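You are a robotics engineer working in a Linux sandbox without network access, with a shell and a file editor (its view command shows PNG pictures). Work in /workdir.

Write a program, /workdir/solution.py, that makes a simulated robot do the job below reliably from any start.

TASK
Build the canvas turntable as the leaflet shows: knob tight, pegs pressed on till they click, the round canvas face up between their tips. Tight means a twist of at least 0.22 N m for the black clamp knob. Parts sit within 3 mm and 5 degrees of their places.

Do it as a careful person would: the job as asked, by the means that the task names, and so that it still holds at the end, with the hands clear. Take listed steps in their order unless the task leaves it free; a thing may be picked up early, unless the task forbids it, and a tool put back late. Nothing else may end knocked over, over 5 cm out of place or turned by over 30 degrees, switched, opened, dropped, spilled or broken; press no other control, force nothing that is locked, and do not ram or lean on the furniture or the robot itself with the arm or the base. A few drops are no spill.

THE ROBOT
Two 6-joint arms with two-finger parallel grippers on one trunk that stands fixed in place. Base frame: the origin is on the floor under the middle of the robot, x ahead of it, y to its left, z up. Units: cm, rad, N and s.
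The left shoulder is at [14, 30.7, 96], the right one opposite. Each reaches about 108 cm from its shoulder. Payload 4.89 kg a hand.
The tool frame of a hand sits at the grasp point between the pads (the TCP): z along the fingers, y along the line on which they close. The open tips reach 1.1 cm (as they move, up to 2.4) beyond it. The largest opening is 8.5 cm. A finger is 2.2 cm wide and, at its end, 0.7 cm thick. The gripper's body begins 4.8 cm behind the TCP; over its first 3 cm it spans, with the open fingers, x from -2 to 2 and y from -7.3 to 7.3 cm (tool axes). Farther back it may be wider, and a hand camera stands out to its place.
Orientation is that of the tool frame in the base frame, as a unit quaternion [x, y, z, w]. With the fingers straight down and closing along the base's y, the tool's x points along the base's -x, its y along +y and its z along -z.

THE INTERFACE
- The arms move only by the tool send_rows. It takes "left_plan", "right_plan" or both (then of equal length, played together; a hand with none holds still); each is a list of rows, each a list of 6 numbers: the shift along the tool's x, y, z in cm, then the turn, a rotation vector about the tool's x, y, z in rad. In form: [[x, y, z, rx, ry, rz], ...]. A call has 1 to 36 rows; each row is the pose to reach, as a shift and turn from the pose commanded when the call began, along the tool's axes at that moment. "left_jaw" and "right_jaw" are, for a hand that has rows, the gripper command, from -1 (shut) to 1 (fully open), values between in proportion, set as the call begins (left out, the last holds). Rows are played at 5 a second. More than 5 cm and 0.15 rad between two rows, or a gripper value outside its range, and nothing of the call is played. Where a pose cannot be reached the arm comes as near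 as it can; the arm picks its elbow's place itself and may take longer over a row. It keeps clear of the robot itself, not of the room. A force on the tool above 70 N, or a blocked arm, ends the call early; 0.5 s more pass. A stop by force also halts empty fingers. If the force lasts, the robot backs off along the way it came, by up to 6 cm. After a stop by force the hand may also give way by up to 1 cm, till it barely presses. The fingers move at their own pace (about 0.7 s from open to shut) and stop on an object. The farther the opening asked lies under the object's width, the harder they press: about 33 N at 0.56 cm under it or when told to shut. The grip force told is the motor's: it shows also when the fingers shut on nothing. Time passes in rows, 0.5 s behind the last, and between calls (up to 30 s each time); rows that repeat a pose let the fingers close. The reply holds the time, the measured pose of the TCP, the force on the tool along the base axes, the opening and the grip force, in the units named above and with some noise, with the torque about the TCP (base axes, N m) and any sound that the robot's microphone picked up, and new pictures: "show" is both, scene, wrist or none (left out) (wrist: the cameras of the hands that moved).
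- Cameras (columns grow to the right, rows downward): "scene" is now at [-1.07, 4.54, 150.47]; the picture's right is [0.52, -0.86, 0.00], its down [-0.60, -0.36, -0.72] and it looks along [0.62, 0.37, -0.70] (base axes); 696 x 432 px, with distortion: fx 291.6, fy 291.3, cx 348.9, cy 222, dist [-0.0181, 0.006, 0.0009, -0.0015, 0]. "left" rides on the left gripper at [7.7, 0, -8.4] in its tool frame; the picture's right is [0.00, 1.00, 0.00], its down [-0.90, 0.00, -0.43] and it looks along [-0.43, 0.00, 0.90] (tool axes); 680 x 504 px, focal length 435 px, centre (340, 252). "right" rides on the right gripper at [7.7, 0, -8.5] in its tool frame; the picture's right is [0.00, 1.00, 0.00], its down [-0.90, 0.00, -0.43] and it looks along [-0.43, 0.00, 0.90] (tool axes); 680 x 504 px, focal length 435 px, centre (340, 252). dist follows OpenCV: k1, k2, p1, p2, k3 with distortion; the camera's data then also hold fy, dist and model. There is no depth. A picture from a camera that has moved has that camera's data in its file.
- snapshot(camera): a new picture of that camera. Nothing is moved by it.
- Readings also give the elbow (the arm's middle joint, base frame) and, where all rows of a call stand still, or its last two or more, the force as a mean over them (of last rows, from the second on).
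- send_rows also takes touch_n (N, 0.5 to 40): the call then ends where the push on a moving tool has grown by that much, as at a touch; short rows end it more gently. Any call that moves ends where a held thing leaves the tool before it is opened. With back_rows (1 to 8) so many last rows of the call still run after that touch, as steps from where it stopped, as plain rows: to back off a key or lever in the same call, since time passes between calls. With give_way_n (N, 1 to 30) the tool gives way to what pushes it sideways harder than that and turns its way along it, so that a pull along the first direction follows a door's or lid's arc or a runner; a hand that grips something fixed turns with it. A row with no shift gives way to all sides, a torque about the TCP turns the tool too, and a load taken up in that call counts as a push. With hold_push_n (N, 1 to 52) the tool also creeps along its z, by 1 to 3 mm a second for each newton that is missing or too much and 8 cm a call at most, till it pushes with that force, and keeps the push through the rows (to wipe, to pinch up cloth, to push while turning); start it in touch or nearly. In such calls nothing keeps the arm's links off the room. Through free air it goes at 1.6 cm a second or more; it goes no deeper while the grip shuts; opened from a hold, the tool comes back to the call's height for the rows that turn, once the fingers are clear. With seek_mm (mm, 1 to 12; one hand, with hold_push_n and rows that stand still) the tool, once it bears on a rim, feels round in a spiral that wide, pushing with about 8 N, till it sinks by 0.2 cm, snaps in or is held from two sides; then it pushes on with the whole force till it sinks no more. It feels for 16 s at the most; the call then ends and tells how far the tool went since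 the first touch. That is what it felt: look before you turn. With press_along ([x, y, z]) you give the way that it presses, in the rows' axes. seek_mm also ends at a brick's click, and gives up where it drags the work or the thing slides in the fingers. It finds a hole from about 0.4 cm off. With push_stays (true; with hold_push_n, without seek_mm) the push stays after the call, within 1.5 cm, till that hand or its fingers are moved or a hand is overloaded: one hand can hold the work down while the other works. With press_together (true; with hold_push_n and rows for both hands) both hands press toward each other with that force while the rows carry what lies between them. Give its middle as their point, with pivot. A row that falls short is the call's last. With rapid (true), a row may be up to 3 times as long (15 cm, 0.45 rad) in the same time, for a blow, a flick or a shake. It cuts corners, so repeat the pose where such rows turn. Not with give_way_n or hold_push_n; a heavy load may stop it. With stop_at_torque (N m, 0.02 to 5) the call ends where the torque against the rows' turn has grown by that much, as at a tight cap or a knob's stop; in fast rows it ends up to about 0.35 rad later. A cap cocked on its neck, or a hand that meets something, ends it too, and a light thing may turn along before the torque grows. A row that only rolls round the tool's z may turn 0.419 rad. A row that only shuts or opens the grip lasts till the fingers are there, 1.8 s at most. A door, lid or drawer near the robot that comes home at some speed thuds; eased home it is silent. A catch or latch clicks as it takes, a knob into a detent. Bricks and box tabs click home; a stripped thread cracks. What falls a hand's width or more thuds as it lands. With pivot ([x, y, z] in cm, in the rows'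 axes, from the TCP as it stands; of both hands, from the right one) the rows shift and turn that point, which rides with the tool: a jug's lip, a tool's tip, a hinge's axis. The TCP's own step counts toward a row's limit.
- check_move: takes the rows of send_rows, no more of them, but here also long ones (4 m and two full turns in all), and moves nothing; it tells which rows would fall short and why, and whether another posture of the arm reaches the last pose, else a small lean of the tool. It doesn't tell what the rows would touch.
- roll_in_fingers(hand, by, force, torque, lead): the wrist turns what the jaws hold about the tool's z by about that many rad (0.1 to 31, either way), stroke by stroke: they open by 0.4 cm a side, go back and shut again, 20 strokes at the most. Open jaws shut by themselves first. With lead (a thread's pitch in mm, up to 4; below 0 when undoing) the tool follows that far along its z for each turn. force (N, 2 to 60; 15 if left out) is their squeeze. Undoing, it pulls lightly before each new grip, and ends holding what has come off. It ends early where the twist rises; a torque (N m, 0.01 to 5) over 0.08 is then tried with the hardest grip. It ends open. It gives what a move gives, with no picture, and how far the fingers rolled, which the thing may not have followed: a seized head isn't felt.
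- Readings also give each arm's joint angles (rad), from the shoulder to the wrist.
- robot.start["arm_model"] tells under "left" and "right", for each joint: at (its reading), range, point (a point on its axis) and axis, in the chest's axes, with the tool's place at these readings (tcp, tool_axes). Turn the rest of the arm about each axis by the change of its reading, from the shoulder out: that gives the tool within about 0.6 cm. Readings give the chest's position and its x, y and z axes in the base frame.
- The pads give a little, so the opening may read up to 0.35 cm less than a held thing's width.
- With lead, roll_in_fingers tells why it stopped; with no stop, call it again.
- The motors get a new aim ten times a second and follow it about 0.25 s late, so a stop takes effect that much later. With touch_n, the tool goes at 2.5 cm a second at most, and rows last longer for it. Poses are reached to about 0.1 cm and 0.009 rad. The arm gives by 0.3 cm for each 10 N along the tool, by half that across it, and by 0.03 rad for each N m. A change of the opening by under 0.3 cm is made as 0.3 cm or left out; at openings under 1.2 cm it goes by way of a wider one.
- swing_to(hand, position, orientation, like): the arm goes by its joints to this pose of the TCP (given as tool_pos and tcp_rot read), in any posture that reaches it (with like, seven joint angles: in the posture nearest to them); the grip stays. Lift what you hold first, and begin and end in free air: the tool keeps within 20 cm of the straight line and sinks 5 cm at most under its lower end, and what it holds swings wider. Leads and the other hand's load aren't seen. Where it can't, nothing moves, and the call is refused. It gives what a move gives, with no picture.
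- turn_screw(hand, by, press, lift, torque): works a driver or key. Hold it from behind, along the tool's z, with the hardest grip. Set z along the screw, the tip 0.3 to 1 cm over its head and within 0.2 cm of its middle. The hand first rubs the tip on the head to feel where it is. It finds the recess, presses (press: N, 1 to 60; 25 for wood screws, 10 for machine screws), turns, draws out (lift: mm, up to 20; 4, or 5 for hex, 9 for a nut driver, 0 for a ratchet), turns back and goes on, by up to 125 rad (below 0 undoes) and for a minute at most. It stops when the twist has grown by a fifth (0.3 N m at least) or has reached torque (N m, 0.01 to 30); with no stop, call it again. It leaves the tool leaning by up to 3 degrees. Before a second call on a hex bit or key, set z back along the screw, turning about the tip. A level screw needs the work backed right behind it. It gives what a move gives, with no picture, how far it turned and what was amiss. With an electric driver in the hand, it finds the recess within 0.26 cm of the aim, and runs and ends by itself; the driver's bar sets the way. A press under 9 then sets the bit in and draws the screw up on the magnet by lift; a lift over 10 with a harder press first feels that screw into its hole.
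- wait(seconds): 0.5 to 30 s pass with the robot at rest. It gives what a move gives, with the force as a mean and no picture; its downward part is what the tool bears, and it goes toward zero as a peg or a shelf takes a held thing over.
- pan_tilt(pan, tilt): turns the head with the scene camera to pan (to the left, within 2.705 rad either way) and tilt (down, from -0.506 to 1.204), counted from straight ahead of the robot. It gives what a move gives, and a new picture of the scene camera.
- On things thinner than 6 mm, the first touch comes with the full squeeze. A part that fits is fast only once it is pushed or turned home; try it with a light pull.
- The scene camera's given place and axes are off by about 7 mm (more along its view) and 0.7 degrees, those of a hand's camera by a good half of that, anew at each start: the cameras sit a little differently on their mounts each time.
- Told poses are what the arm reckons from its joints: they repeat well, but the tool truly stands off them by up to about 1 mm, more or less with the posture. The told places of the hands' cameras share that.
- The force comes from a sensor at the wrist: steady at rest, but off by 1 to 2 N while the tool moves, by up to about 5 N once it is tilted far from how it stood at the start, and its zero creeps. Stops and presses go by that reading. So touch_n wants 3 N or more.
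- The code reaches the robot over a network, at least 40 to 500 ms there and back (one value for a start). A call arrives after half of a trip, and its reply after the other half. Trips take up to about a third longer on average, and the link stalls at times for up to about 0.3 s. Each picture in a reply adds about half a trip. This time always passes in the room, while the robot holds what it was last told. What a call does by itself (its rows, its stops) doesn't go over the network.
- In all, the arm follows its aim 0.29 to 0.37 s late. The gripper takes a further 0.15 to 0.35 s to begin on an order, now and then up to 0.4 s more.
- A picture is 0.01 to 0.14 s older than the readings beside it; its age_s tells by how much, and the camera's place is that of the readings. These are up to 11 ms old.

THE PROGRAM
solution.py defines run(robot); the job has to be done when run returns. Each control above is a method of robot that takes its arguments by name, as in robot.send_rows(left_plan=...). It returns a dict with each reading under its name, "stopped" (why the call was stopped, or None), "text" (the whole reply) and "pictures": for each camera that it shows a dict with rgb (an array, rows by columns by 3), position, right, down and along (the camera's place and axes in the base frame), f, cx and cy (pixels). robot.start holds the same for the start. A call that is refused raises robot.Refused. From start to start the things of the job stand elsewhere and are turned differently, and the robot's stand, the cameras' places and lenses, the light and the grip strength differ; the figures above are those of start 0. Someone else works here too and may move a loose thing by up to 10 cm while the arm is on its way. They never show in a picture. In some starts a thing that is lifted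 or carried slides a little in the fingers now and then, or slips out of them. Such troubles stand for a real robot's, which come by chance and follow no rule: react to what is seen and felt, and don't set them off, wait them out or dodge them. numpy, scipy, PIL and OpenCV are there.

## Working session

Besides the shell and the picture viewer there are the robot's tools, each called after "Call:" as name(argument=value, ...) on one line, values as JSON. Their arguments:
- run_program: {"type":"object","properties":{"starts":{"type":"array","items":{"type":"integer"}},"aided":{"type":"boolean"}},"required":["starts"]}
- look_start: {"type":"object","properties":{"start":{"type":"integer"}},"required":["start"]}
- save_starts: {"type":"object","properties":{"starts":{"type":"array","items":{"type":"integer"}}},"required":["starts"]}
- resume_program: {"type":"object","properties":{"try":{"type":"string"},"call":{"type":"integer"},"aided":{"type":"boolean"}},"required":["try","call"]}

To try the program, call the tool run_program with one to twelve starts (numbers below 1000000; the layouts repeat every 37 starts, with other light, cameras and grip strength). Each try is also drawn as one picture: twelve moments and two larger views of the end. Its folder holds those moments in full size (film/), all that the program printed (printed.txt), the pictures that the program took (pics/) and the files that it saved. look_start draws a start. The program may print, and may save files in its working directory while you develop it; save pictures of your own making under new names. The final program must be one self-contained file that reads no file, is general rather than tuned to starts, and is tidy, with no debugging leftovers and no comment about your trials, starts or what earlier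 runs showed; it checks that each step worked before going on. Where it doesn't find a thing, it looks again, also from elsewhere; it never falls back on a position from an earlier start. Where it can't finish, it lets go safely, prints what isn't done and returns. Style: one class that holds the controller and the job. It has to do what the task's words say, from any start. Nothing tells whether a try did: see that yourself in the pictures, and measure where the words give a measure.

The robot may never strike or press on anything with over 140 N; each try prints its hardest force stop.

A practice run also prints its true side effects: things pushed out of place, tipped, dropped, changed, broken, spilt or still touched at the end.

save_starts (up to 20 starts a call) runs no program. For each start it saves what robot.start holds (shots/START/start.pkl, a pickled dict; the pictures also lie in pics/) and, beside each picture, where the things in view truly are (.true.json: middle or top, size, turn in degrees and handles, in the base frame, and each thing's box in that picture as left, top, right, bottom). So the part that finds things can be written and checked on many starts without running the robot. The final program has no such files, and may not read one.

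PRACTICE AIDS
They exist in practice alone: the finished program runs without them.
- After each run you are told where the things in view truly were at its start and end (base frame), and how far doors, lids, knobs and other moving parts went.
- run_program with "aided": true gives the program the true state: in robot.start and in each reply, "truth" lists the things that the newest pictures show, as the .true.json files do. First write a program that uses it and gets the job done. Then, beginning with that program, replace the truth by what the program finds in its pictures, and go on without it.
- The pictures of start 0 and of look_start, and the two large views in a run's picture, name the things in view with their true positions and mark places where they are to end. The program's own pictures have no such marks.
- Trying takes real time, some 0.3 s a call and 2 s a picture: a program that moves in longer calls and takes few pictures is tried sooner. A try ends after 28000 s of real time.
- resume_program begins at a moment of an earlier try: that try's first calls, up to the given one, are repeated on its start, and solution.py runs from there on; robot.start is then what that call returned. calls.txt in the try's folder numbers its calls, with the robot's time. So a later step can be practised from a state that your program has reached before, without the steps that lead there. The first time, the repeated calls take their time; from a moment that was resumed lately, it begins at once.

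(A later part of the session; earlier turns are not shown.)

```bash
cd /workdir; ls; wc -l src/*.py; cat mk.sh; cat src/a_vision.py
```

```text
__pycache__
bak
dev
mk.sh
pics
runs
shots
solution.py
src
start0
tab.py
v.png
v2.png
v3.png
  571 src/a_vision.py
  905 src/b_job.py
   78 src/c_dev.py
 1554 total
#!/bin/sh
cd /workdir
if [ "$1" = final ]; then cat src/a_vision.py src/b_job.py > solution.py; else cat src/a_vision.py src/b_job.py src/c_dev.py $2 > solution.py; fi
python3 -m py_compile solution.py && wc -l solution.py
"""Builds the canvas turntable with the left hand; the right hand only steadies the platter.

Lengths are in cm, angles in rad, forces in N.  A pose is a 4 x 4 matrix.  Every part is found by
its colour and measured by fitting the edges of its model to a picture of the left hand's camera.
"""
from contextlib import suppress
from itertools import product
from types import SimpleNamespace

import cv2
import numpy as np
from scipy.ndimage import gaussian_filter1d, maximum_filter
from scipy.optimize import least_squares
from scipy.spatial.transform import Rotation

# ---------------------------------------------------------------------------------------- geometry

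UP = np.array([0.0, 0.0, 1.0])
CAMERA_PLACE = np.array([7.7, 0.0, -8.4])
CAMERA_AXES = Rotation.from_euler("YZ", [-0.4458, np.pi / 2]).as_matrix()


def pose_of(position=(0, 0, 0), axes=np.eye(3)):
    pose = np.eye(4)
    pose[:3, :3], pose[:3, 3] = axes, position
    return pose


def turn(vector):
    return Rotation.from_rotvec(vector).as_matrix()


def upright(position, yaw=0.0):
    return pose_of(position, turn(yaw * UP))


def carry(pose, points):
    return np.asarray(points) @ pose[:3, :3].T + pose[:3, 3]


def unit(angle):
    return np.array([np.cos(angle), np.sin(angle), 0.0])


def wrap(angle, period=2 * np.pi):
    return (angle + period / 2) % period - period / 2


def yaw_of(pose):
    return np.arctan2(pose[1, 0], pose[0, 0])


def tilt_of(pose):
    return np.arccos(np.clip(pose[2, 2], -1, 1))


def gap(a, b):
    """Level distance of two points."""
    return np.hypot(a[0] - b[0], a[1] - b[1])


def fingers_down(heading, lean=0.0):
    """Tool axes with the camera facing `heading` and the fingers leaning that way by `lean`."""
    return turn(heading * UP) @ turn([0, -lean, 0]) @ np.diag([-1.0, 1.0, -1.0])


def finger_reach(opening):
    """How far the fingertips stand beyond the TCP."""
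    return 2.4 - 5.7 * (1 - np.sqrt(1 - ((opening / 2 - 0.55) / 5.7) ** 2))


def raised(pose, height):
    return pose_of(pose[:3, 3] + height * UP, pose[:3, :3])


def backed(tool, distance):
    """The tool pose drawn back along its fingers."""
    return tool @ pose_of(-distance * UP)


def turned(pose, vector, point):
    """The pose turned by a rotation vector about a point."""
    return pose_of(point, turn(vector)) @ pose_of(-np.asarray(point)) @ pose


def stretch(start, goal, step=4.0, swing=0.0):
    """Poses along the line from start to goal, which first turn by `swing` about the vertical."""
    shift, axes = goal[:3, 3] - start[:3, 3], start[:3, :3]
    rest = Rotation.from_matrix((turn(swing * UP) @ axes).T @ goal[:3, :3]).as_rotvec()
    count = np.ceil(max(np.linalg.norm(shift) / step, (abs(swing) + np.linalg.norm(rest)) / 0.135))
    return [pose_of(start[:3, 3] + s * shift, turn(s * swing * UP) @ axes @ turn(s * rest))
            for s in np.arange(1, count + 1) / max(count, 1)]


def viewpoint(point, heading, height, ahead, lean=0.0):
    """The tool pose that puts the camera `height` above a point and `ahead` behind it."""
    axes = fingers_down(heading, lean)
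    return pose_of(point + height * UP - ahead * unit(heading) - axes @ CAMERA_PLACE, axes)


# ------------------------------------------------------------------------------------------ models


def model(posts=(), rings=(), slabs=()):
    """Upright cylinders (x, y, r, z0, z1), level circles (x, y, r, z), boxes (yaw, low, high)."""
    return SimpleNamespace(posts=list(posts), rings=list(rings), slabs=list(slabs))


def joined(*pieces):
    """One model of several, each given as (model, height, radius, bearing)."""
    whole = model()
    for piece, z, radius, yaw in pieces:
        pose, shift = upright(radius * unit(yaw), yaw), np.array([radius, 0, z])
        for x, y, r, z0, z1 in piece.posts:
            whole.posts.append((*carry(pose, [x, y, 0])[:2], r, z0 + z, z1 + z))
        for x, y, r, z0 in piece.rings:
            whole.rings.append((*carry(pose, [x, y, 0])[:2], r, z0 + z))
        whole.slabs += [(yaw, low + shift, high + shift) for _, low, high in piece.slabs]
    return whole


def finger_model(opening):
    """Rough boxes round the fingers and their links, in the tool's frame."""
    half, tip = opening / 2, finger_reach(opening)
    boxes = [(1.2, half - 0.08, half + 0.9, 0.05), (1.2, half, half + 1.6, -1.0),
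             (1.7, half + 0.2, half + 2.8, -3.0), (2.0, half + 0.2, 7.5, -4.6)]
    return model(slabs=[(yaw, np.array([-x, y0, -9.0]), np.array([x, y1, tip + end]))
                        for x, y0, y1, end in boxes for yaw in (0, np.pi)])


TABLE, BOARD = 74.0, 74.9
ROWS = np.pi / 4 + np.pi / 2 * np.arange(4)
PINS = [radius * unit(row)[:2] for row in ROWS for radius in (3.8, 5.8)]
ARM_RADIUS, STUD_RADIUS = 4.8, 8.3


def part(shape, rest, face, colour, width=0.0, grip=0.0, pinch=0.0, seat=0.0, pin=0.0):
    """A model with its origin at the middle of its underside, and what the job needs to know.

    rest: its height as laid out; face: (inner radius, outer radius, height) of the face it is known
    by; colour: ranges of hue, chroma and lightness of that face; width, grip, pinch: the opening,
    and the heights of the fingertips and of the middle of the hold; seat, pin: its height on the
    turntable, and the top of the pin that it goes over.
    """
    return SimpleNamespace(shape=shape, rest=rest, face=face, colour=colour, width=width,
                           grip=grip, pinch=pinch, seat=seat, pin=pin)


ANY = (-9, 9)
PARTS = {
    "foot": part(model([(0, 0, 7.5, 0, 1.2), (0, 0, 0.6, 3.0, 6.25)], [(0, 0, 0.44, 6.4)]),
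                 TABLE, (2.5, 7.5, 1.2), ((2.9, 4.1), (0.1, 9), ANY)),
    "washer": part(model([(0, 0, 1.78, 0, 0.4)], [(0, 0, 0.7, 0.4)]),
                   75.7, (0.9, 1.8, 0.4), ((0.77, 1.05), (0.45, 9), ANY), 3.6, -0.05, 0.2, 77.0, 80.4),
    "bearing": part(model([(0, 0, 1.58, 0, 1.0)], [(0, 0, r, 1.0) for r in (0.68, 0.91, 1.37)]),
                    BOARD, (0.95, 1.6, 1.0), ((-0.45, 0.5), (0.1, 9), ANY), 3.2, 0.2, 0.6, 77.4, 80.4),
    "platter": part(model([(0, 0, 6.98, 2.2, 2.8), (0, 0, 1.3, 2.8, 4.68), (0, 0, 0.39, 4.7, 5.95)]
                          + [(x, y, 0.29, 2.8, 3.88) for x, y in PINS]),
                    75.7, (1.5, 7.0, 2.8), (ANY, (0, 0.14), (-0.6, 9)), 2.6, 3.05, 3.9, 78.4, 80.4),
    "arm": part(model([(3.5, 0, 0.3, 0.8, 1.7)], [(x, 0, 0.33, 0.8) for x in (-1, 1)],
                      [(0, np.array([-3.2, -1.1, 0]), np.array([5.0, 1.1, 0.8]))]),
                75.7, (0, 1.1, 0.8), ((4.6, 5.45), (0.3, 9), ANY), 2.2, 0.08, 0.4, 81.2, 82.4),
    "ring": part(model([(0, 0, 2.89, 0, 1.2)], [(0, 0, 1.36, 1.2)]),
                 BOARD, (1.6, 2.9, 1.2), ((1.06, 1.4), (0.55, 9), ANY), 5.8, 0.2, 0.7, 82.0, 83.1),
    "knob": part(model([(0, 0, 2.05, 0.56, 1.8)], [(0, 0, 0.41, 1.8)]),
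                 BOARD, (0.6, 2.08, 1.8), (ANY, (0, 0.16), (-9, -0.55)), 4.1, 0.5, 1.2, 84.0, 84.5),
    "peg": part(model([(0, 0, 1.2, 0, 3.7)], [(0, 0, 0.3, 4.7)]),
                BOARD, (0, 1.2, 3.7), ((0.45, 0.88), (0.55, 9), ANY), 2.4, 1.0, 2.1, 82.0, 83.0),
    "canvas": part(model([(0, 0, 7.6, 0, 1.6)]),
                   78.9, (0, 7.6, 1.6), (ANY, (0, 0.12), (-0.6, 9)), 1.6, 0.0, 0.8, 85.7, 86.7),
}
CANVAS_RIM = model([(0, 0, 7.6, 0, 1.2)], [(0, 0, 7.6, 1.33), (0, 0, 7.6, 1.48), (0, 0, 7.48, 1.6)])

# The canvas's rack, and the bounds of the room that the hand may use, from the middle of the rack.
RACK = model(slabs=[(yaw, np.array([-7, 3.6, 0]), np.array([7, 4.4, 4.9])) for yaw in (0, np.pi)])
BOUNDS = model(slabs=[(0, np.array([17, -90, 0]), np.array([90, 120, 40])),
                      (0, np.array([-90, -90, 0]), np.array([90, -16, 12])),
                      (0, np.array([-90, 75, 0]), np.array([90, 120, 40]))])


def extent(shape, pose):
    """The low and the high corner of the upright box round a model."""
    points = [r * unit(angle) + (x, y, z) for x, y, r, *heights in shape.posts for z in heights
              for angle in np.arange(0, 6.28, 0.2)]
    points += [turn(yaw * UP) @ corner for yaw, *ends in shape.slabs for corner in product(*zip(*ends))]
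    points = carry(pose, points)
    return points.min(0), points.max(0)


def distance_to(shape, points):
    """How far points lie outside a model (below 0: inside), in the model's frame."""
    beyond = [np.c_[np.hypot(*(points[:, :2] - (x, y)).T) - r,
                    np.maximum(z0 - points[:, 2], points[:, 2] - z1)] for x, y, r, z0, z1 in shape.posts]
    for yaw, low, high in shape.slabs:
        local = points @ turn(yaw * UP)
        beyond.append(np.maximum(low - local, local - high))
    return np.min([np.linalg.norm(np.maximum(b, 0), axis=1) + np.minimum(b.max(1), 0) for b in beyond], 0)


def hand_balls(tool, opening, across):
    """Balls (x, y, z, r) that outline the fingers, hand, camera and wrist; across: the elbow's axis."""
    half, tip = opening / 2, finger_reach(opening)
    balls = np.array([(share * x, side * (half + out), tip - back, 0)
                      for x, out, back in ((1.1, 0, 0), (1.1, 0.8, 0), (1.1, 1.5, 1.5), (1.4, 2.4, 3.2),
                                           (1.9, 3.6, 5), (2.0, 4.5, 7))
                      for share in (-1, -0.5, 0, 0.5, 1) for side in (-1, 1)]
                     + [(8.2, 0, -9.4, 2.9), (0, 0, -9.5, 4.2), (0, 0, -16, 4.2), (0, 0, -24.2, 6)])
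    balls[:, :3] = carry(tool, balls[:, :3])
    link = np.cross(across, tool[:3, 2])
    joint = balls[-1] + np.r_[10 * link / np.linalg.norm(link), 0]
    return np.vstack([balls, joint, joint + np.r_[12.7 * across, 0]])


def hidden(shape, points, eye, margin=-0.04):
    """Which of the points the model hides from the eye, all in the model's frame."""
    rays = eye - points + 1e-9
    result = np.zeros(len(points), bool)
    for x, y, r, z0, z1 in shape.posts:
        ends = (np.array([[z0 - margin], [z1 + margin]]) - points[:, 2]) / rays[:, 2]
        near, far = np.maximum(ends.min(0), 0), np.minimum(ends.max(0), 1)
        off, level = points[:, :2] - (x, y), rays[:, :2]
        along = np.clip(-(off * level).sum(1) / (level * level).sum(1), near, far)
        result |= (far > near) & (np.hypot(*(off + along[:, None] * level).T) < r + margin)
    for yaw, low, high in shape.slabs:
        axes = turn(yaw * UP)
        ends = (np.array([low - margin, high + margin])[:, None] - points @ axes) / (rays @ axes)
        result |= np.maximum(ends.min(0).max(1), 0) < np.minimum(ends.max(0).min(1), 1)
    return result


def outline(shape, eye, spacing):
    """Points and directions along those edges of the model that the eye can see."""
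    circles, lines, points, ways = list(shape.rings), [], [], []
    for x, y, r, z0, z1 in shape.posts:
        circles += [(x, y, r, z0), (x, y, r, z1)]
        distance = gap(eye, (x, y))
        if distance > 1.5 * r:
            for side in (-1, 1):
                angle = np.arctan2(eye[1] - y, eye[0] - x) + side * np.arccos(r / distance)
                foot = np.array([x, y, 0]) + r * unit(angle)
                lines.append((foot + z0 * UP, foot + z1 * UP))
    for yaw, low, high in shape.slabs:
        corners = [turn(yaw * UP) @ [a[0], b[1], 0]
                   for a, b in ((low, low), (high, low), (high, high), (low, high))]
        lines += [(corners[i - 1] + z * UP, corners[i] + z * UP)
                  for i in range(4) for z in (low[2], high[2])]
    for x, y, r, z in circles:
        angles = np.linspace(0, 2 * np.pi, int(np.clip(6.3 * r / spacing, 14, 90)), endpoint=False)
        c, s = np.cos(angles), np.sin(angles)
        points.append(np.c_[x + r * c, y + r * s, z + 0 * c])
        ways.append(np.c_[-s, c, 0 * c])
    for a, b in lines:
        length = np.linalg.norm(b - a)
        seen = np.linalg.norm(np.cross(b - a, eye - a)) / np.linalg.norm(eye - a)
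        count = int(min(seen / spacing, 30))
        points.append(a + np.outer((np.arange(count) + 0.5) / max(count, 1), b - a))
        ways.append(np.tile((b - a) / length, (count, 1)))
    points, ways = np.vstack(points), np.vstack(ways)
    shown = ~hidden(shape, points, eye)
    return points[shown], ways[shown]


# ------------------------------------------------------------------------------------------ vision


def told_camera(picture):
    axes = np.c_[picture["right"], picture["down"], picture["along"]]
    return pose_of(picture["position"], Rotation.from_matrix(axes).as_matrix())


def view_of(picture, bracket, mount, opening):
    """A picture with its colours and edges worked out.

    bracket: the camera's told pose on the tool; mount: its true pose, seen from the told one.
    """
    told = told_camera(picture)
    tool = told @ np.linalg.inv(bracket)
    smooth = cv2.GaussianBlur(picture["rgb"].astype(np.float32), (0, 0), 0.8)
    logs = np.log(smooth + 8)
    tone = np.dstack([logs[..., 0] - logs[..., 1], logs[..., 1] - logs[..., 2], logs.mean(2)])
    grey = (np.abs(tone[..., :2]).max(2) < 0.17) & (tone[..., 2] > 4.2) & (smooth.max(2) < 245)
    if grey.mean() > 0.02:
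        tone -= np.median(tone[grey], 0)
    else:
        tone -= (0, 0.04, np.median(tone[..., 2]))
    colour = np.dstack([np.arctan2(tone[..., 1], tone[..., 0]),
                        np.hypot(tone[..., 0], tone[..., 1]), tone[..., 2]])
    slopes = slopes_of(24 * np.sqrt(smooth + 4))
    noise = max(np.median(np.sqrt((slopes ** 2).sum((2, 3)))), 0.8)
    return SimpleNamespace(told=told, camera=told @ mount, tool=tool, f=picture["f"],
                           centre=np.array([picture["cx"], picture["cy"]]), smooth=smooth,
                           colour=colour, slopes=slopes, noise=noise, edges=edges_of(slopes, noise),
                           blockers=[(finger_model(opening), tool)])


def slopes_of(image):
    return np.stack([cv2.Sobel(image, cv2.CV_32F, 1, 0) / 8,
                     cv2.Sobel(image, cv2.CV_32F, 0, 1) / 8], -1)


def edges_of(slopes, noise):
    """Edge strength (0 to 1) and doubled edge angle of each pixel, as a complex number."""
    doubled = ((slopes[..., 0] + 1j * slopes[..., 1]) ** 2).sum(2)
    return doubled / (np.abs(doubled) + (3 * noise) ** 2)


def project(view, points):
    local = (points - view.camera[:3, 3]) @ view.camera[:3, :3]
    return local[..., :2] / np.maximum(local[..., 2:], 0.1) * view.f + view.centre


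def in_sight(view, points):
    """Which points lie in the picture and aren't behind the fingers or what they hold."""
    pixels = project(view, points)
    result = ((pixels > 3) & (pixels < np.array(view.edges.shape[::-1]) - 4)).all(1)
    for shape, pose in view.blockers:
        back = np.linalg.inv(pose)
        result &= ~hidden(shape, carry(back, points), carry(back, view.camera[:3, 3]), 0.04)
    return result


def painted(view, colour):
    """Which pixels have this colour."""
    (first, last), chroma, light = colour
    hue, strength, lightness = np.moveaxis(view.colour, 2, 0)
    return (((hue - first) % (2 * np.pi) < last - first) & (strength >= chroma[0])
            & (strength < chroma[1]) & (lightness > light[0]) & (lightness < light[1]))


def edge_samples(view, shape, pose):
    """The model's visible edge points: pixels, normals, and the pixels' change with the pose."""
    eye = carry(np.linalg.inv(pose), view.camera[:3, 3])
    points, ways = outline(shape, eye, 3.5 * np.linalg.norm(eye) / view.f)
    points, ways = carry(pose, points), ways @ pose[:3, :3].T
    shown = in_sight(view, points)
    points, ways = points[shown], ways[shown]
    pixels = project(view, points)
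    along = project(view, points + 0.01 * ways) - pixels
    normals = along[:, ::-1] * (1, -1) / (np.hypot(*along.T)[:, None] + 1e-12)
    moves = [axis + 0 * points for axis in pose[:3, :3].T]
    moves += [np.cross(axis, points - pose[:3, 3]) for axis in pose[:3, :3].T]
    change = np.stack([project(view, points + 1e-3 * move) - pixels for move in moves], -1) / 1e-3
    return pixels, normals, change


def nudged(pose, step):
    return pose @ pose_of(step[:3], turn(step[3:]))


def sweep(view, shape, pose, spans):
    """The pose on a grid within ±spans (the model's x, y, z and turns) whose edges match best."""
    pixels, normals, change = edge_samples(view, shape, pose)
    if len(pixels) < 15:
        return pose
    some = slice(None, None, 1 + len(pixels) // 260)
    pixels, normals, change = pixels[some], normals[some], change[some]
    speed = np.sqrt((change ** 2).sum(1).mean(0))
    counts = np.ceil(np.asarray(spans) * speed / 1.5)
    while np.prod(2 * counts + 1) > 9000:
        counts = np.floor(counts * 0.9)
    ticks = [np.linspace(-span, span, 2 * int(n) + 1) * (n > 0) for span, n in zip(spans, counts)]
    steps = np.stack(np.meshgrid(*ticks), -1).reshape(-1, 6)
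    moved = (pixels[..., None] + change @ steps.T + 0.5).astype(int)
    rows, columns = view.edges.shape
    found = view.edges[moved[:, 1].clip(0, rows - 1), moved[:, 0].clip(0, columns - 1)]
    score = ((normals[:, 0] - 1j * normals[:, 1]) ** 2 @ found).real
    return nudged(pose, steps[score.argmax()])


def edge_offsets(view, pixels, normals, reach):
    """How far along each normal the likeliest edge lies, and how clear it is (0 to 1)."""
    offsets = np.arange(-reach - 1, reach + 1.1, 0.5)
    spots = (pixels[:, None] + offsets[:, None] * normals[:, None]).astype(np.float32)
    slopes = [cv2.remap(np.ascontiguousarray(view.slopes[..., i]), spots[..., 0], spots[..., 1],
                        cv2.INTER_CUBIC) for i in (0, 1)]
    across = np.linalg.norm(slopes[0] * normals[:, :1, None] + slopes[1] * normals[:, 1:, None], axis=2)
    left, middle, right = across[:, :-2], across[:, 1:-1], across[:, 2:]
    clear = middle ** 2 / (middle ** 2 + (3 * view.noise) ** 2) * (middle > left) * (middle >= right)
    best = (clear * middle ** 0.25 * np.exp(-0.5 * (offsets[1:-1] / reach) ** 2)).argmax(1)
    left, middle, right, clear = (a[np.arange(len(best)), best] for a in (left, middle, right, clear))
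    between = 0.25 * (right - left) / np.maximum(2 * middle - left - right, 1e-6)
    return offsets[1:-1][best] + between.clip(-0.5, 0.5), clear


def fit(view, shape, pose, spread, reaches=(3, 2, 1.5, 1.5)):
    """Refines a pose, which may be off by about `spread`; gives it with the share of edges found."""
    spread, total, support = np.asarray(spread, float), np.zeros(6), 0.0
    for reach in reaches:
        pixels, normals, change = edge_samples(view, shape, pose)
        if len(pixels) < 15:
            return pose, 0.0
        offsets, clear = edge_offsets(view, pixels, normals, reach)
        rows = np.einsum("ni,nij->nj", normals, change) * spread
        step, misses = np.zeros(6), offsets
        for _ in range(5):
            weights = clear / (1 + (misses / (0.4 * reach)) ** 2) ** 2
            step = np.linalg.solve(rows.T @ (weights[:, None] * rows) + np.eye(6),
                                   rows.T @ (weights * offsets) - total)
            misses = offsets - rows @ step
        pose, total = nudged(pose, step * spread), total + step
        support = np.mean(clear * np.exp(-0.5 * (misses / 0.9) ** 2))
    return pose, support


def between_ends(view, pose):
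    """The pose of the canvas seen edge-on, shifted in its plane to where its two ends show."""
    radius, thickness = 7.64, PARTS["canvas"].face[2]
    eye = carry(np.linalg.inv(pose), view.camera[:3, 3]) * (1, 1, 0)
    middle, half = np.arctan2(-eye[1], -eye[0]), np.arcsin(radius / np.linalg.norm(eye))
    offsets, heights = np.arange(-0.12, 0.12, 0.0005), np.linspace(0.05, thickness - 0.05, 40)
    ends = []
    for angles in (middle - half - offsets, middle + half + offsets):
        spots = eye + radius / np.tan(half) * np.c_[np.cos(angles), np.sin(angles), 0 * angles]
        pixels = project(view, carry(pose, spots + heights[:, None, None] * UP)).astype(np.float32)
        strip = cv2.remap(24 * np.sqrt(view.smooth + 4), pixels, None, cv2.INTER_CUBIC,
                          borderMode=cv2.BORDER_REPLICATE)
        bands = strip.reshape(10, 4, -1, 3).mean(1)
        slopes = 4 * np.linalg.norm(gaussian_filter1d(bands, 2, axis=1, order=1), axis=2)
        clear = (slopes ** 2 / (slopes ** 2 + (1.5 * view.noise) ** 2)).mean(0)
        likely = clear * np.sqrt(np.sqrt(slopes).mean(0)) * np.exp(-0.5 * (offsets / 0.07) ** 2)
        ends.append(angles[likely.argmax()])
    return pose @ pose_of(eye + radius / np.sin((ends[1] - ends[0]) / 2) * unit(np.mean(ends)))


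def face_colour(view, name, pose):
    """The share of a part's face that shows the part's colour, of what is in sight."""
    inner, outer, height = PARTS[name].face
    spots = np.array([(inner + share * (outer - inner)) * unit(angle) + height * UP
                      for share in (0.15, 0.35, 0.6) for angle in np.arange(0, 6.28, 0.3)])
    spots = carry(pose, spots)
    shown = in_sight(view, spots)
    if shown.mean() < 0.3:
        return 0.0
    columns, rows = project(view, spots[shown]).round().astype(int).T
    return painted(view, PARTS[name].colour)[rows, columns].mean()


def from_above(view, height, cell):
    """The picture laid flat on a level plane: the cells' places, and their pixels for cv2.remap."""
    eye = view.camera[:3, 3]
    drop = eye[2] - height
    middle = eye + 0.7 * drop * view.camera[:3, 2]
    ticks = np.arange(-0.9 * drop, 0.9 * drop, cell)
    places = np.dstack(np.broadcast_arrays(middle[0] + ticks, middle[1] + ticks[:, None], height))
    return places, project(view, places).astype(np.float32)


def round_guesses(view, name, base):
    """Poses at which a circle of the part's size, filled with its colour, shows."""
    inner, outer, height = PARTS[name].face
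    radius = 9 if outer < 2 else 14
    cell = outer / radius
    places, pixels = from_above(view, base + height, cell)
    blur = max(0.5 * cell * view.f / (view.camera[2, 3] - base), 0.3)
    flat = cv2.remap(cv2.GaussianBlur(view.smooth, (0, 0), blur), pixels, None, cv2.INTER_LINEAR,
                     borderMode=cv2.BORDER_REPLICATE)
    edges = edges_of(slopes_of(24 * np.sqrt(flat + 4)), view.noise)
    paint = cv2.remap(painted(view, PARTS[name].colour).astype(np.float32), pixels, None,
                      cv2.INTER_LINEAR)
    ticks = np.arange(-radius - 3, radius + 4)
    spots = ticks + 1j * ticks[:, None]
    rim = np.exp(-0.5 * (np.abs(spots) - radius) ** 2)
    rim = rim / rim.sum() * np.exp(2j * np.angle(spots))
    face = (np.abs(spots) >= inner / cell) & (np.abs(spots) < radius - 1)
    score = cv2.filter2D(edges.real, -1, rim.real) + cv2.filter2D(edges.imag, -1, rim.imag)
    score *= np.minimum(cv2.filter2D(paint, -1, face / face.sum()) / 0.6, 1)
    peaks = (score == maximum_filter(score, radius)) & (score > 0.2)
    return [upright(place - height * UP) for place in places[peaks][np.argsort(-score[peaks])[:7]]]


def arm_guesses(view, base):
    """Poses, either way round, of the purple patches that have an arm's size."""
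    places, pixels = from_above(view, base + 0.7, 0.1)
    paint = cv2.remap(painted(view, PARTS["arm"].colour).astype(np.uint8), pixels, None,
                      cv2.INTER_NEAREST)
    guesses = []
    for contour in cv2.findContours(paint, cv2.RETR_EXTERNAL, cv2.CHAIN_APPROX_SIMPLE)[0]:
        middle, sides, angle = cv2.minAreaRect(contour)
        if 72 < max(sides) < 96 and 17 < min(sides) < 36:
            yaw = np.radians(angle) + np.pi / 2 * (sides[1] > sides[0])
            middle = places[0, 0] + (0.1 * middle[0], 0.1 * middle[1], -0.7)
            guesses += [upright(middle - 0.9 * unit(way), way) for way in (yaw, yaw + np.pi)]
    return guesses


def detect(view, name, base, least=0.55):
    """The level parts of this kind at about this height, best first, each with its support."""
    shape, found = PARTS[name].shape, []
    for guess in arm_guesses(view, base) if name == "arm" else round_guesses(view, name, base):
        slack, twist = max(0.35, PARTS[name].face[1] / 12), 0.0
        if name == "platter":
            guess = sweep(view, shape, guess, [slack, slack, 0, 0, 0, 0])
            guess, slack, twist = best_turn(view, shape, guess), 0.2, 0.04
        elif name == "arm":
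            slack, twist = 0.5, 0.03
        pose = sweep(view, shape, guess, [slack, slack, 0, 0, 0, twist])
        pose, support = fit(view, shape, pose, [1, 1, 0.2, 0, 0, twist])
        if support > least and (name == "arm" or face_colour(view, name, pose) > 0.4):
            found.append((support, pose))
    distinct = []
    for support, pose in sorted(found, key=lambda entry: -entry[0]):
        if all(gap(pose[:3, 3], other[:3, 3]) > 2.1 for _, other in distinct):
            distinct.append((support, pose))
    return distinct


def long_guesses(view, name, base, known):
    """Poses of a peg or an arm lying along each patch of its colour that isn't a known part's."""
    part, eye = PARTS[name], view.camera[:3, 3]
    places, pixels = from_above(view, base + 1, 0.15)
    paint = cv2.remap(painted(view, part.colour).astype(np.uint8), pixels, None, cv2.INTER_NEAREST)
    for pose in known:
        back = np.linalg.inv(pose)
        behind = carry(back, eye + 3 * (places[paint > 0] - eye))
        paint[paint > 0] = ~hidden(part.shape, behind, carry(back, eye), 0.25)
    paint = cv2.morphologyEx(cv2.morphologyEx(paint, cv2.MORPH_OPEN, np.ones((3, 3))),
                             cv2.MORPH_CLOSE, np.ones((19, 19)))
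    guesses = []
    for contour in cv2.findContours(paint, cv2.RETR_EXTERNAL, cv2.CHAIN_APPROX_SIMPLE)[0]:
        middle, sides, angle = cv2.minAreaRect(contour)
        if 150 < cv2.contourArea(contour) < 1500:
            middle = places[0, 0] + (0.15 * middle[0], 0.15 * middle[1], 0)
            long = np.radians(angle) + np.pi / 2 * (sides[1] > sides[0])
            if name == "arm":
                centre = np.array([0.9, 0, 0.6])
                turns = product(long + np.array([0, np.pi]), np.linspace(-0.6, 0.6, 7), (-0.4, 0, 0.4))
            else:
                centre = 2.1 * UP
                turns = product(long + np.arange(0, 6.28, np.pi / 6), (0.1, 0.6, 1.2, 1.57, 1.9), (0,))
            guesses += [pose_of(middle, Rotation.from_euler("ZYX", angles).as_matrix()) @ pose_of(-centre)
                        for angles in turns]
    return guesses


def detect_askew(view, name, known):
    """Like detect, for parts that lean, lie on their side or rest on something."""
    part, found = PARTS[name], []
    for base in (TABLE + 0.7, 78.0, 82.0) + (86.0,) * (name == "canvas"):
        if name in ("arm", "peg"):
            guesses = long_guesses(view, name, base, known)
        else:
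            leans = [0 * UP] + [tilt * unit(way) for tilt in (0.15, 0.4) for way in np.arange(0, 6.2, 0.79)]
            guesses = [turned(guess, lean, carry(guess, part.face[2] * UP))
                       for guess in round_guesses(view, name, base)[:2] for lean in leans]
        slack = {"arm": [1.0, 0.5, 0, 0, 0, 0.08], "peg": [0.6, 0.4, 0.6, 0, 0, 0]}.get(
            name, 2 * [max(0.4, part.face[1] / 10)] + [0, 0, 0, 0])
        guesses = [sweep(view, part.shape, guess, slack) for guess in guesses]
        for pose in sorted(guesses, key=lambda guess: -match(view, part.shape, guess))[:5]:
            if name == "platter":
                pose = best_turn(view, part.shape, pose)
            free = [1, 1, 1, 0.15, 0.15, 0.1 * (name in ("arm", "platter"))]
            pose, support = fit(view, part.shape, fit(view, part.shape, pose, free, (5, 4, 3, 2))[0], free)
            if (support > 0.5 and extent(part.shape, pose)[0][2] > TABLE - 0.8
                    and (name in ("arm", "peg") or face_colour(view, name, pose) > 0.4)):
                found.append((support, pose))
    return sorted(found, key=lambda entry: -entry[0])


def match(view, shape, pose):
    """How well the picture's edges follow the model's, from -1 to 1."""
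    pixels, normals, _ = edge_samples(view, shape, pose)
    if len(pixels) < 15:
        return -1.0
    columns, rows = pixels.round().astype(int).T
    return np.mean(((normals[:, 0] - 1j * normals[:, 1]) ** 2 * view.edges[rows, columns]).real)


def best_turn(view, shape, pose, period=np.pi / 2):
    """The pose turned about its own axis to where the model matches best."""
    turned = [pose @ upright((0, 0, 0), yaw) for yaw in np.arange(0, period, 0.04)]
    return max(turned, key=lambda trial: match(view, shape, trial))
```

```bash
cd /workdir; sed -n 1,420p src/b_job.py
```

```text
def camera_mount(views):
    """The camera's true pose as seen from its told one, from several views of the laid-out arms."""
    marks = np.array([[x, y, 0.8] for x in (-2.5, 4.0) for y in (-0.8, 0.8)])
    rest, mount, error = PARTS["arm"].rest, np.eye(4), np.inf
    for _ in range(2):
        arms, sightings = [], []
        for view in views:
            view.camera = view.told @ mount
            for _, pose in detect(view, "arm", rest):
                same = [i for i, arm in enumerate(arms) if gap(arm[:3, 3], pose[:3, 3]) < 1.6
                        and abs(wrap(yaw_of(arm) - yaw_of(pose))) < 0.1]
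                if not same:
                    arms.append(pose)
                sightings.append((view, (same or [len(arms) - 1])[0],
                                  project(view, carry(pose, marks))))
        if len(sightings) < len(arms) + len(views):
            break

        def misses(values):
            terms = [values[:3] / 2, values[3:6] / 0.035]
            for view, index, pixels in sightings:
                view.camera = view.told @ nudged(np.eye(4), values[:6])
                x, y, yaw = values[6 + 3 * index:9 + 3 * index]
                terms.append((project(view, carry(upright((x, y, rest), yaw), marks)) - pixels).ravel())
            return np.concatenate(terms)

        guess = np.r_[np.zeros(6), np.ravel([(*arm[:2, 3], yaw_of(arm)) for arm in arms])]
        solved = least_squares(misses, guess, loss="soft_l1", f_scale=0.4, x_scale="jac")
        mount, error = nudged(np.eye(4), solved.x[:6]), np.median(np.abs(solved.fun[6:]))
    return mount, error


# --------------------------------------------------------------------------------------------- job

STEPS = ("washer", "bearing", "platter") + 4 * ("arm",) + ("ring", "knob") + 4 * ("peg",) + ("canvas",)
KNOB_TWIST, KNOB_HEIGHT, THREAD_PITCH = 0.34, 83.2, 0.125
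STILL = [0.0] * 6


def row_of(step):
    rotation = Rotation.from_matrix(step[:3, :3]).as_rotvec()
    return np.r_[step[:3, 3], rotation * (np.linalg.norm(rotation) > 1e-4)]


class TurntableBuilder:
    """Moves the two arms, keeps track of what the camera has seen, and builds the turntable."""

    def __init__(self, robot):
        self.robot = robot
        self.tools, self.clicked = {}, False
        self.held = self.lost = None
        self.take(robot.start)
        told = told_camera(robot.start["pictures"]["left"])
        self.bracket = pose_of((told[:3, 3] - self.tool[:3, 3]) @ told[:3, :3] @ CAMERA_AXES.T,
                               CAMERA_AXES)
        self.mount = np.eye(4)
        self.bases = {hand: np.array(robot.start["arm_model"][hand]["point"][0], float)
                      for hand in self.tools}
        self.to_do = list(STEPS)
        self.loose = {name: [] for name in STEPS}
        self.stand = None
        self.pieces = [("foot", 0.0, 0.0, 0.0)]
        self.steadying = False
        self.rack = self.homes = None
        self.blocked = []
        self.idle_force = 0.0

    # Moving

    @property
    def tool(self):
        return self.tools["left"]

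    def take(self, reply):
        """Notes the readings of a reply; interrupts the work if they show that a part is lost."""
        self.reading = reply
        self.clicked |= any(line.startswith("heard") and ("snap" in line or "click" in line)
                            for line in reply["text"].splitlines())
        for hand in ("left", "right"):
            self.tools[hand] = pose_of(reply[hand + "_tool_pos"],
                                       Rotation.from_quat(reply[hand + "_tcp_rot"]).as_matrix())
        if self.held and (reply["left_opening"] < PARTS[self.held.name].width - 0.6
                          or "left the tool" in str(reply.get("stopped"))):
            name, self.lost, self.held = self.held.name, self.tool @ self.held.grip, None
            raise InterruptedError(f"The {name} slipped from the fingers.")

    def send(self, rows, hand="left", opening=None, **options):
        """Plays rows; tells whether the call was stopped."""
        options[hand + "_plan"] = [[float(value) for value in row] for row in rows]
        if opening is not None:
            options[hand + "_jaw"] = float(np.clip(opening / 4.25 - 1, -1, 1))
        self.take(self.robot.send_rows(**options))
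        return bool(self.reading["stopped"])

    def play(self, path, hand="left", opening=None, **options):
        """Takes a hand through the poses in as few calls as may be; tells whether it was stopped."""
        while path:
            back, rows = np.linalg.inv(self.tools[hand]), []
            while path and len(rows) < 36 and (not rows or np.linalg.norm(rows[-1][3:]) < 2.9):
                rows.append(row_of(back @ path[0]))
                path = path[1:]
            if self.send(rows, hand, opening, **options):
                return True
        return False

    def move(self, goal, step=4.0, hand="left", opening=None, **options):
        """A straight move that comes to rest at its goal; tells whether it was stopped."""
        path = stretch(self.tools[hand], goal, step) + [goal] * 2
        return self.play(path, hand, opening, **options)

    def set_opening(self, opening, hand="left"):
        self.send([STILL], hand, opening)

    def easy_heading(self, point):
        """The heading at which the left wrist is in the middle of its range over this point."""
        x, y = point[:2] - self.bases["left"][:2]
        return np.arctan2(y, x) + np.arcsin(13.3 / max(np.hypot(x, y), 20))

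    def wrist_turn(self, point, heading):
        return wrap(heading - self.easy_heading(point))

    def travel(self, goal, opening=None):
        """Goes over everything to a fingers-down pose, the way round that the wrist allows."""
        self.fingers_down_again()
        for _ in range(3):
            start = self.tool
            reach = max(self.held.grip[2, 3] + 0.5, 2.4) if self.held else 2.4
            level = max(81.8, self.top_height()) + 2.2 + reach
            if gap(start[:3, 3], goal[:3, 3]) < 1.0 and min(tilt_of(start), tilt_of(goal)) > 3:
                level = min(level, max(start[2, 3], goal[2, 3]))
            joints = self.reading["left_joint angles"]
            now = joints[6] - joints[0]
            now += wrap(yaw_of(start) + np.pi - now)
            then = self.easy_heading(goal[:3, 3]) + self.wrist_turn(goal[:3, 3], yaw_of(goal) + np.pi)
            up, over = (backed(pose, max(level - pose[2, 3], 0) / -pose[2, 2]) for pose in (start, goal))
            path = stretch(start, up, 3) + stretch(up, over, 4, then - now) + stretch(over, goal, 3)
            self.play(path + [goal] * 2, opening=opening)
            if np.linalg.norm(self.tool[:3, 3] - goal[:3, 3]) < 0.8:
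                return True
        return False

    def swing(self, goal, posture):
        self.take(self.robot.swing_to(
            hand="left", position=goal[:3, 3].tolist(), like=posture,
            orientation=Rotation.from_matrix(goal[:3, :3]).as_quat().tolist()))

    def push(self, force, rows=5, goal=None, **options):
        """Presses straight down with this force, and makes a small step to a goal meanwhile."""
        row = STILL if goal is None else row_of(np.linalg.inv(self.tool) @ goal)
        self.send([row] * rows, hold_push_n=force, press_along=(-UP @ self.tool[:3, :3]).tolist(), **options)

    def ease_off(self):
        """Takes away the push that the arm's spring still holds."""
        for _ in range(4):
            force = self.reading["left_ft_force"][2] - self.idle_force
            if force < 2.5:
                break
            self.play([raised(self.tool, 0.032 * force)] * 3)

    def park_right_hand(self):
        goal = pose_of(self.bases["right"] + (36, 20, 108), fingers_down(0))
        self.move(goal, hand="right")

    # Seeing

    def look(self):
        picture = self.robot.snapshot(camera="left")["pictures"]["left"]
        view = view_of(picture, self.bracket, self.mount, self.reading["left_opening"])
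        self.tools["left"] = view.tool
        return view

    def built(self, pieces=None):
        """The model of the turntable so far, in the frame of its stand."""
        return joined(*((PARTS[name].shape, *place) for name, *place in pieces or self.pieces))

    def has(self, name):
        return sum(piece[0] == name for piece in self.pieces)

    def top_height(self):
        return TABLE + max(post[4] for post in self.built().posts) + (1.0 if self.has("peg") else 0.2)

    def in_work_zone(self, pose):
        """Whether this lies beside or before the foot, and not toward the leaflet behind it."""
        foot = self.stand[:3, 3]
        outward = unit(np.arctan2(foot[1], foot[0]))
        return (pose[:3, 3] - foot) @ outward < 19 and gap(pose[:3, 3], foot) < 56

    def missing(self, name):
        return len(self.loose[name]) < self.to_do.count(name)

    def record(self, view, wanted=None):
        """Brings the places of the loose parts up to date with a picture."""
        before = list(view.blockers)
        for name in set(self.to_do):
            part = PARTS[name]
            if wanted and name != wanted and part.face[1] > 5:
                continue
            view.blockers = before + [(self.built(), self.stand)]
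            if self.rack is not None and name != "canvas":
                view.blockers += [(RACK, self.rack)]
                view.blockers += [(PARTS["canvas"].shape, pose) for pose in self.loose["canvas"]]
            heights = {part.rest, BOARD, TABLE} if name == wanted else {part.rest}
            found = sorted((entry for height in heights for entry in detect(view, name, height)),
                           key=lambda entry: -entry[0])
            circle = np.array([(part.face[1] + 3 * (name == "arm")) * unit(angle) + part.face[2] * UP
                               for angle in np.arange(0, 6.28, 0.4)])
            unseen = [pose for pose in self.loose[name] if not in_sight(view, carry(pose, circle)).all()]
            self.loose[name] = []
            self.note(name, [pose for _, pose in found] + unseen)
            if name == wanted and self.missing(name):
                placed = [self.place_of(piece) for piece in self.pieces if piece[0] == name]
                askew = detect_askew(view, name, self.loose[name] + placed)
                self.note(name, [pose for _, pose in askew if self.in_work_zone(pose)][:1])
        view.blockers = before

    def note(self, name, poses):
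        for pose in poses:
            if self.in_work_zone(pose) and all(gap(pose[:3, 3], other[:3, 3]) > 2.1
                                               for other in self.loose[name]):
                self.loose[name].append(pose)

    def forget(self, name, pose):
        self.loose[name] = [other for other in self.loose[name] if gap(other[:3, 3], pose[:3, 3]) > 2]

    def overlook(self, point):
        """A picture from high above a point of the table."""
        heading = np.arctan2(point[1], point[0])
        self.travel(viewpoint(np.r_[point[:2], TABLE], heading, 46, 5, -0.2), opening=8.5)
        return self.look()

    def spots_round(self, point):
        """Spots over the table, beside a point and before it, as the robot sees it."""
        outward = np.arctan2(point[1], point[0])
        return [point + ahead * unit(outward) + aside * unit(outward + np.pi / 2) for ahead, aside in
                ((-2, -22), (-2, 24), (0, 0), (-14, 0), (-12, -36), (-12, 36), (8, 14), (6, -12))]

    def find_foot(self):
        """Looks for the foot where the head faces the table, and round there."""
        scene = self.robot.start["pictures"]["scene"]
        eye, along = np.asarray(scene["position"]), np.asarray(scene["along"])
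        aim = eye + along * (TABLE - eye[2]) / along[2]
        aim[:2] *= min(1, 80 / np.hypot(*aim[:2]))
        for spot in [aim] + self.spots_round(aim):
            found = detect(self.overlook(spot), "foot", TABLE)
            if found:
                self.stand = upright(np.r_[found[0][1][:2, 3], TABLE])
                return
        raise RuntimeError("the foot isn't to be seen")

    def survey(self):
        """Finds all parts from above, and calibrates the camera on the arms."""
        views = []
        for spot in self.spots_round(self.stand[:3, 3]):
            views.append(self.overlook(spot))
            self.record(views[-1])
            if all(len(places) >= STEPS.count(name) for name, places in self.loose.items()):
                break
        if len(self.loose["arm"]) < 2 or not self.loose["peg"] or not self.loose["canvas"]:
            raise RuntimeError("the parts aren't to be seen")
        self.calibrate()
        for view in views:
            view.camera = view.told @ self.mount
            self.record(view)
        pegs = np.median([pose[:3, 3] for pose in self.loose["peg"]], 0)
        canvas = self.loose["canvas"][0][:3, 3]
        self.rack = upright(np.r_[canvas[:2], TABLE], np.arctan2(*(canvas - pegs)[1::-1]))
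        self.homes = {name: list(places) for name, places in self.loose.items()}

    def calibrate(self):
        middle = np.median([pose[:3, 3] for pose in self.loose["arm"]], 0)
        for attempt in range(2):
            views = []
            for swing, height, aside in ((0, 30, -9), (1.3, 32, 0), (2.5, 21, 0), (0.2, 17, 0),
                                         (-1.3, 24, 0), (-2.5, 30, -9)):
                heading = self.easy_heading(middle) + swing - 0.2 * attempt
                point = middle + aside * unit(heading + np.pi / 2)
                self.travel(viewpoint(point, heading, height, 0.27 * height))
                views.append(self.look())
            self.mount, error = camera_mount(views)
            if error < 0.8:
                return
        raise RuntimeError("the hand camera can't be calibrated")

    def follow(self, view, wide=False):
        """Measures where the turntable stands and how its platter is turned; tells whether it could."""
        spins = self.has("platter")
        shape = self.built(self.pieces[3:] if spins else None)
        twist = 0.1 if spins else 0.0
        guesses = [self.stand]
        if wide:
            name = "platter" if spins else "foot"
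            height = PARTS[name].seat or TABLE
            guesses += [upright(np.r_[guess[:2, 3], TABLE], yaw_of(self.stand))
                        for guess in round_guesses(view, name, height)[:3]]
        best, support = None, 0.55
        for guess in guesses:
            if wide and spins:
                guess = best_turn(view, shape, sweep(view, shape, guess, [0.6, 0.6, 0, 0, 0, 0]),
                                  2 * np.pi if self.has("arm") else np.pi / 2)
            pose = sweep(view, shape, guess, [0.7 - 4 * twist] * 2 + [0, 0, 0, twist])
            pose, share = fit(view, shape, pose, [1, 1, 0, 0, 0, twist])
            if share > support:
                best, support = pose, share
        if best is not None:
            self.stand = best
        return best is not None

    def look_at_turntable(self, heading, aim=(0, 0, 0)):
        """Looks at the turntable, and at the held part; gives the picture once the platter rests."""
        height = 22 if self.has("platter") else 20
        ahead = -0.3 if self.held and self.held.name == "platter" else 5
        for attempt in range(6):
            point = carry(self.stand, 0.5 * np.asarray(aim))
            point[2] = 81.2 if self.has("platter") else 78.4
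            if attempt in (2, 4):
                self.travel(viewpoint(point, heading + 0.3 * attempt - 0.9, 40, 2 * ahead - 1))
            else:
                self.travel(viewpoint(point, heading, height, ahead))
            view, before = self.look(), self.stand
            view.blockers += [(PARTS[name].shape, pose) for name, places in self.loose.items()
                              for pose in places if gap(pose[:3, 3], self.stand[:3, 3]) < 10]
            if self.held:
                self.measure_grip(view)
            if self.follow(view) or self.follow(view, wide=True):
                if (attempt not in (2, 4) and gap(before[:3, 3], self.stand[:3, 3]) < 1.5
                        and abs(wrap(yaw_of(before) - yaw_of(self.stand))) < 0.04):
                    return view
        raise RuntimeError("the turntable isn't to be seen at rest")

    def measure_grip(self, view):
        """Measures how the held part sits between the fingers; tells whether it could."""
        held = self.held
        shape, expected = PARTS[held.name].shape, view.tool @ held.grip
        twist = 0.02 if held.name in ("arm", "platter") else 0.0
        if held.name == "canvas":
            free = [0, 0, 0.1, 0.02, 0.02, 0]
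            pose = sweep(view, CANVAS_RIM, expected, [0, 0, 0.25, 0.04, 0.04, 0])
            pose = between_ends(view, fit(view, CANVAS_RIM, pose, free)[0])
            pose, support = fit(view, CANVAS_RIM, pose, free)
            sure = support > 0.25
        else:
            free = [0.5, 0.2, 0.5, 0.01, 0.1, twist]
            pose = sweep(view, shape, expected, [0.4, 0.2, 0, 0, 0, 0])
            pose, _ = fit(view, shape, pose, [0.5, 0.2, 0, 0, 0, twist])
            slid, support = fit(view, shape, pose, free)
            change = np.linalg.inv(pose) @ slid
            if abs(change[2, 3]) > 0.14 or tilt_of(change) > 0.045:
                pose = slid
            for tilts in ([0.0], np.linspace(-0.6, 0.6, 13)):
                for tilt in tilts if support < 0.6 else ():
                    trial = nudged(expected, np.array([0, 0, 0, 0, tilt, 0]))
                    trial = sweep(view, shape, trial, [1.2, 0, 0.9, 0, 0, 0])
                    trial, share = fit(view, shape, trial, free)
                    if share > support + 0.03:
                        pose, support = trial, share
            sure = support > 0.4
        if sure:
            held.grip = np.linalg.inv(view.tool) @ pose
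        view.blockers.append((shape, view.tool @ held.grip))
        return sure

    # Picking up

    def find(self, name):
        """Looks at a loose part from close by, searching first for one that has gone astray."""
        part = PARTS[name]
        height, ahead = (29, 6.5) if part.face[1] > 5 else (21, 5.5)
        spots = self.spots_round(self.stand[:3, 3])
        if self.lost is not None:
            spots = [self.lost[:3, 3], self.lost[:3, 3] + (-9, 6, 0), self.lost[:3, 3] + (5, -10, 0)] + spots
            self.lost = None
        misses = 0
        while misses < 5:
            if self.missing(name) and spots:
                self.record(self.overlook(spots.pop(0)), name)
            elif self.loose[name]:
                pose = min(self.loose[name], key=lambda pose: gap(pose[:3, 3], self.stand[:3, 3]))
                point = carry(pose, part.pinch * UP) - part.pinch * UP
                heading = self.easy_heading(point) + (0, 0.7, -0.7, 1.4, -1.4)[misses]
                if name != "canvas" and tilt_of(pose) < 0.05 and not misses:
                    heading = yaw_of(self.best_grasp(name, pose)[0]) + np.pi
                self.travel(viewpoint(point, heading, height, ahead),
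                            opening=min(part.width + 1.4, 8.5) if name != "canvas" else 8.5)
                view = self.look()
                self.forget(name, pose)
                remembered = list(self.loose[name])
                self.record(view, name)
                for other in self.loose[name]:
                    if gap(other[:3, 3], pose[:3, 3]) < 2 and all(other is not old for old in remembered):
                        return self.settled(view, name, other)
                spots, misses = [point] + spots, misses + 1
            elif part.face[2] < 3 and name != "canvas" and self.shift_canvas():
                spots = [carry(self.rack, (-10, 0, 0))]
            else:
                break
        raise RuntimeError(f"the {name} isn't to be found")

    def settled(self, view, name, pose):
        """The pose measured again at the height at which a level part must be resting."""
        part = PARTS[name]
        height = min((part.rest, BOARD, TABLE), key=lambda z: abs(z - pose[2, 3]))
        if tilt_of(pose) > 0.07 or abs(height - pose[2, 3]) > 0.7:
            return pose
        eye = view.camera[:3, 3]
        point = eye + (pose[:3, 3] - eye) * (height - eye[2]) / (pose[2, 3] - eye[2])
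        twist = 0.05 if name in ("arm", "platter") else 0.0
        return fit(view, part.shape, upright(point, yaw_of(pose)), [1, 1, 0, 0, 0, twist])[0]

    def roomiest(self, name, place, tools, costs):
        """Of tool poses at a part's place, the one that best keeps clear of all else, with its room."""
        things = [(self.built(), self.stand), (RACK, self.rack), (BOUNDS, self.rack)]
        things += [(PARTS[kind].shape, pose) for kind, places in self.loose.items() for pose in places
                   if kind != name or gap(pose[:3, 3], place[:3, 3]) > 2]
        balls = np.array([hand_balls(tool, PARTS[name].width + 1.4, unit(
            self.easy_heading(backed(tool, 24.2)[:3, 3]) + np.pi / 2)) for tool in tools])
        centres, radii = balls[..., :3].reshape(-1, 3), balls[..., 3].ravel()
        room = [distance_to(shape, carry(np.linalg.inv(pose), centres)) for shape, pose in things]
        room.append(np.where(radii > 0, centres[:, 2] - BOARD, 2))
```

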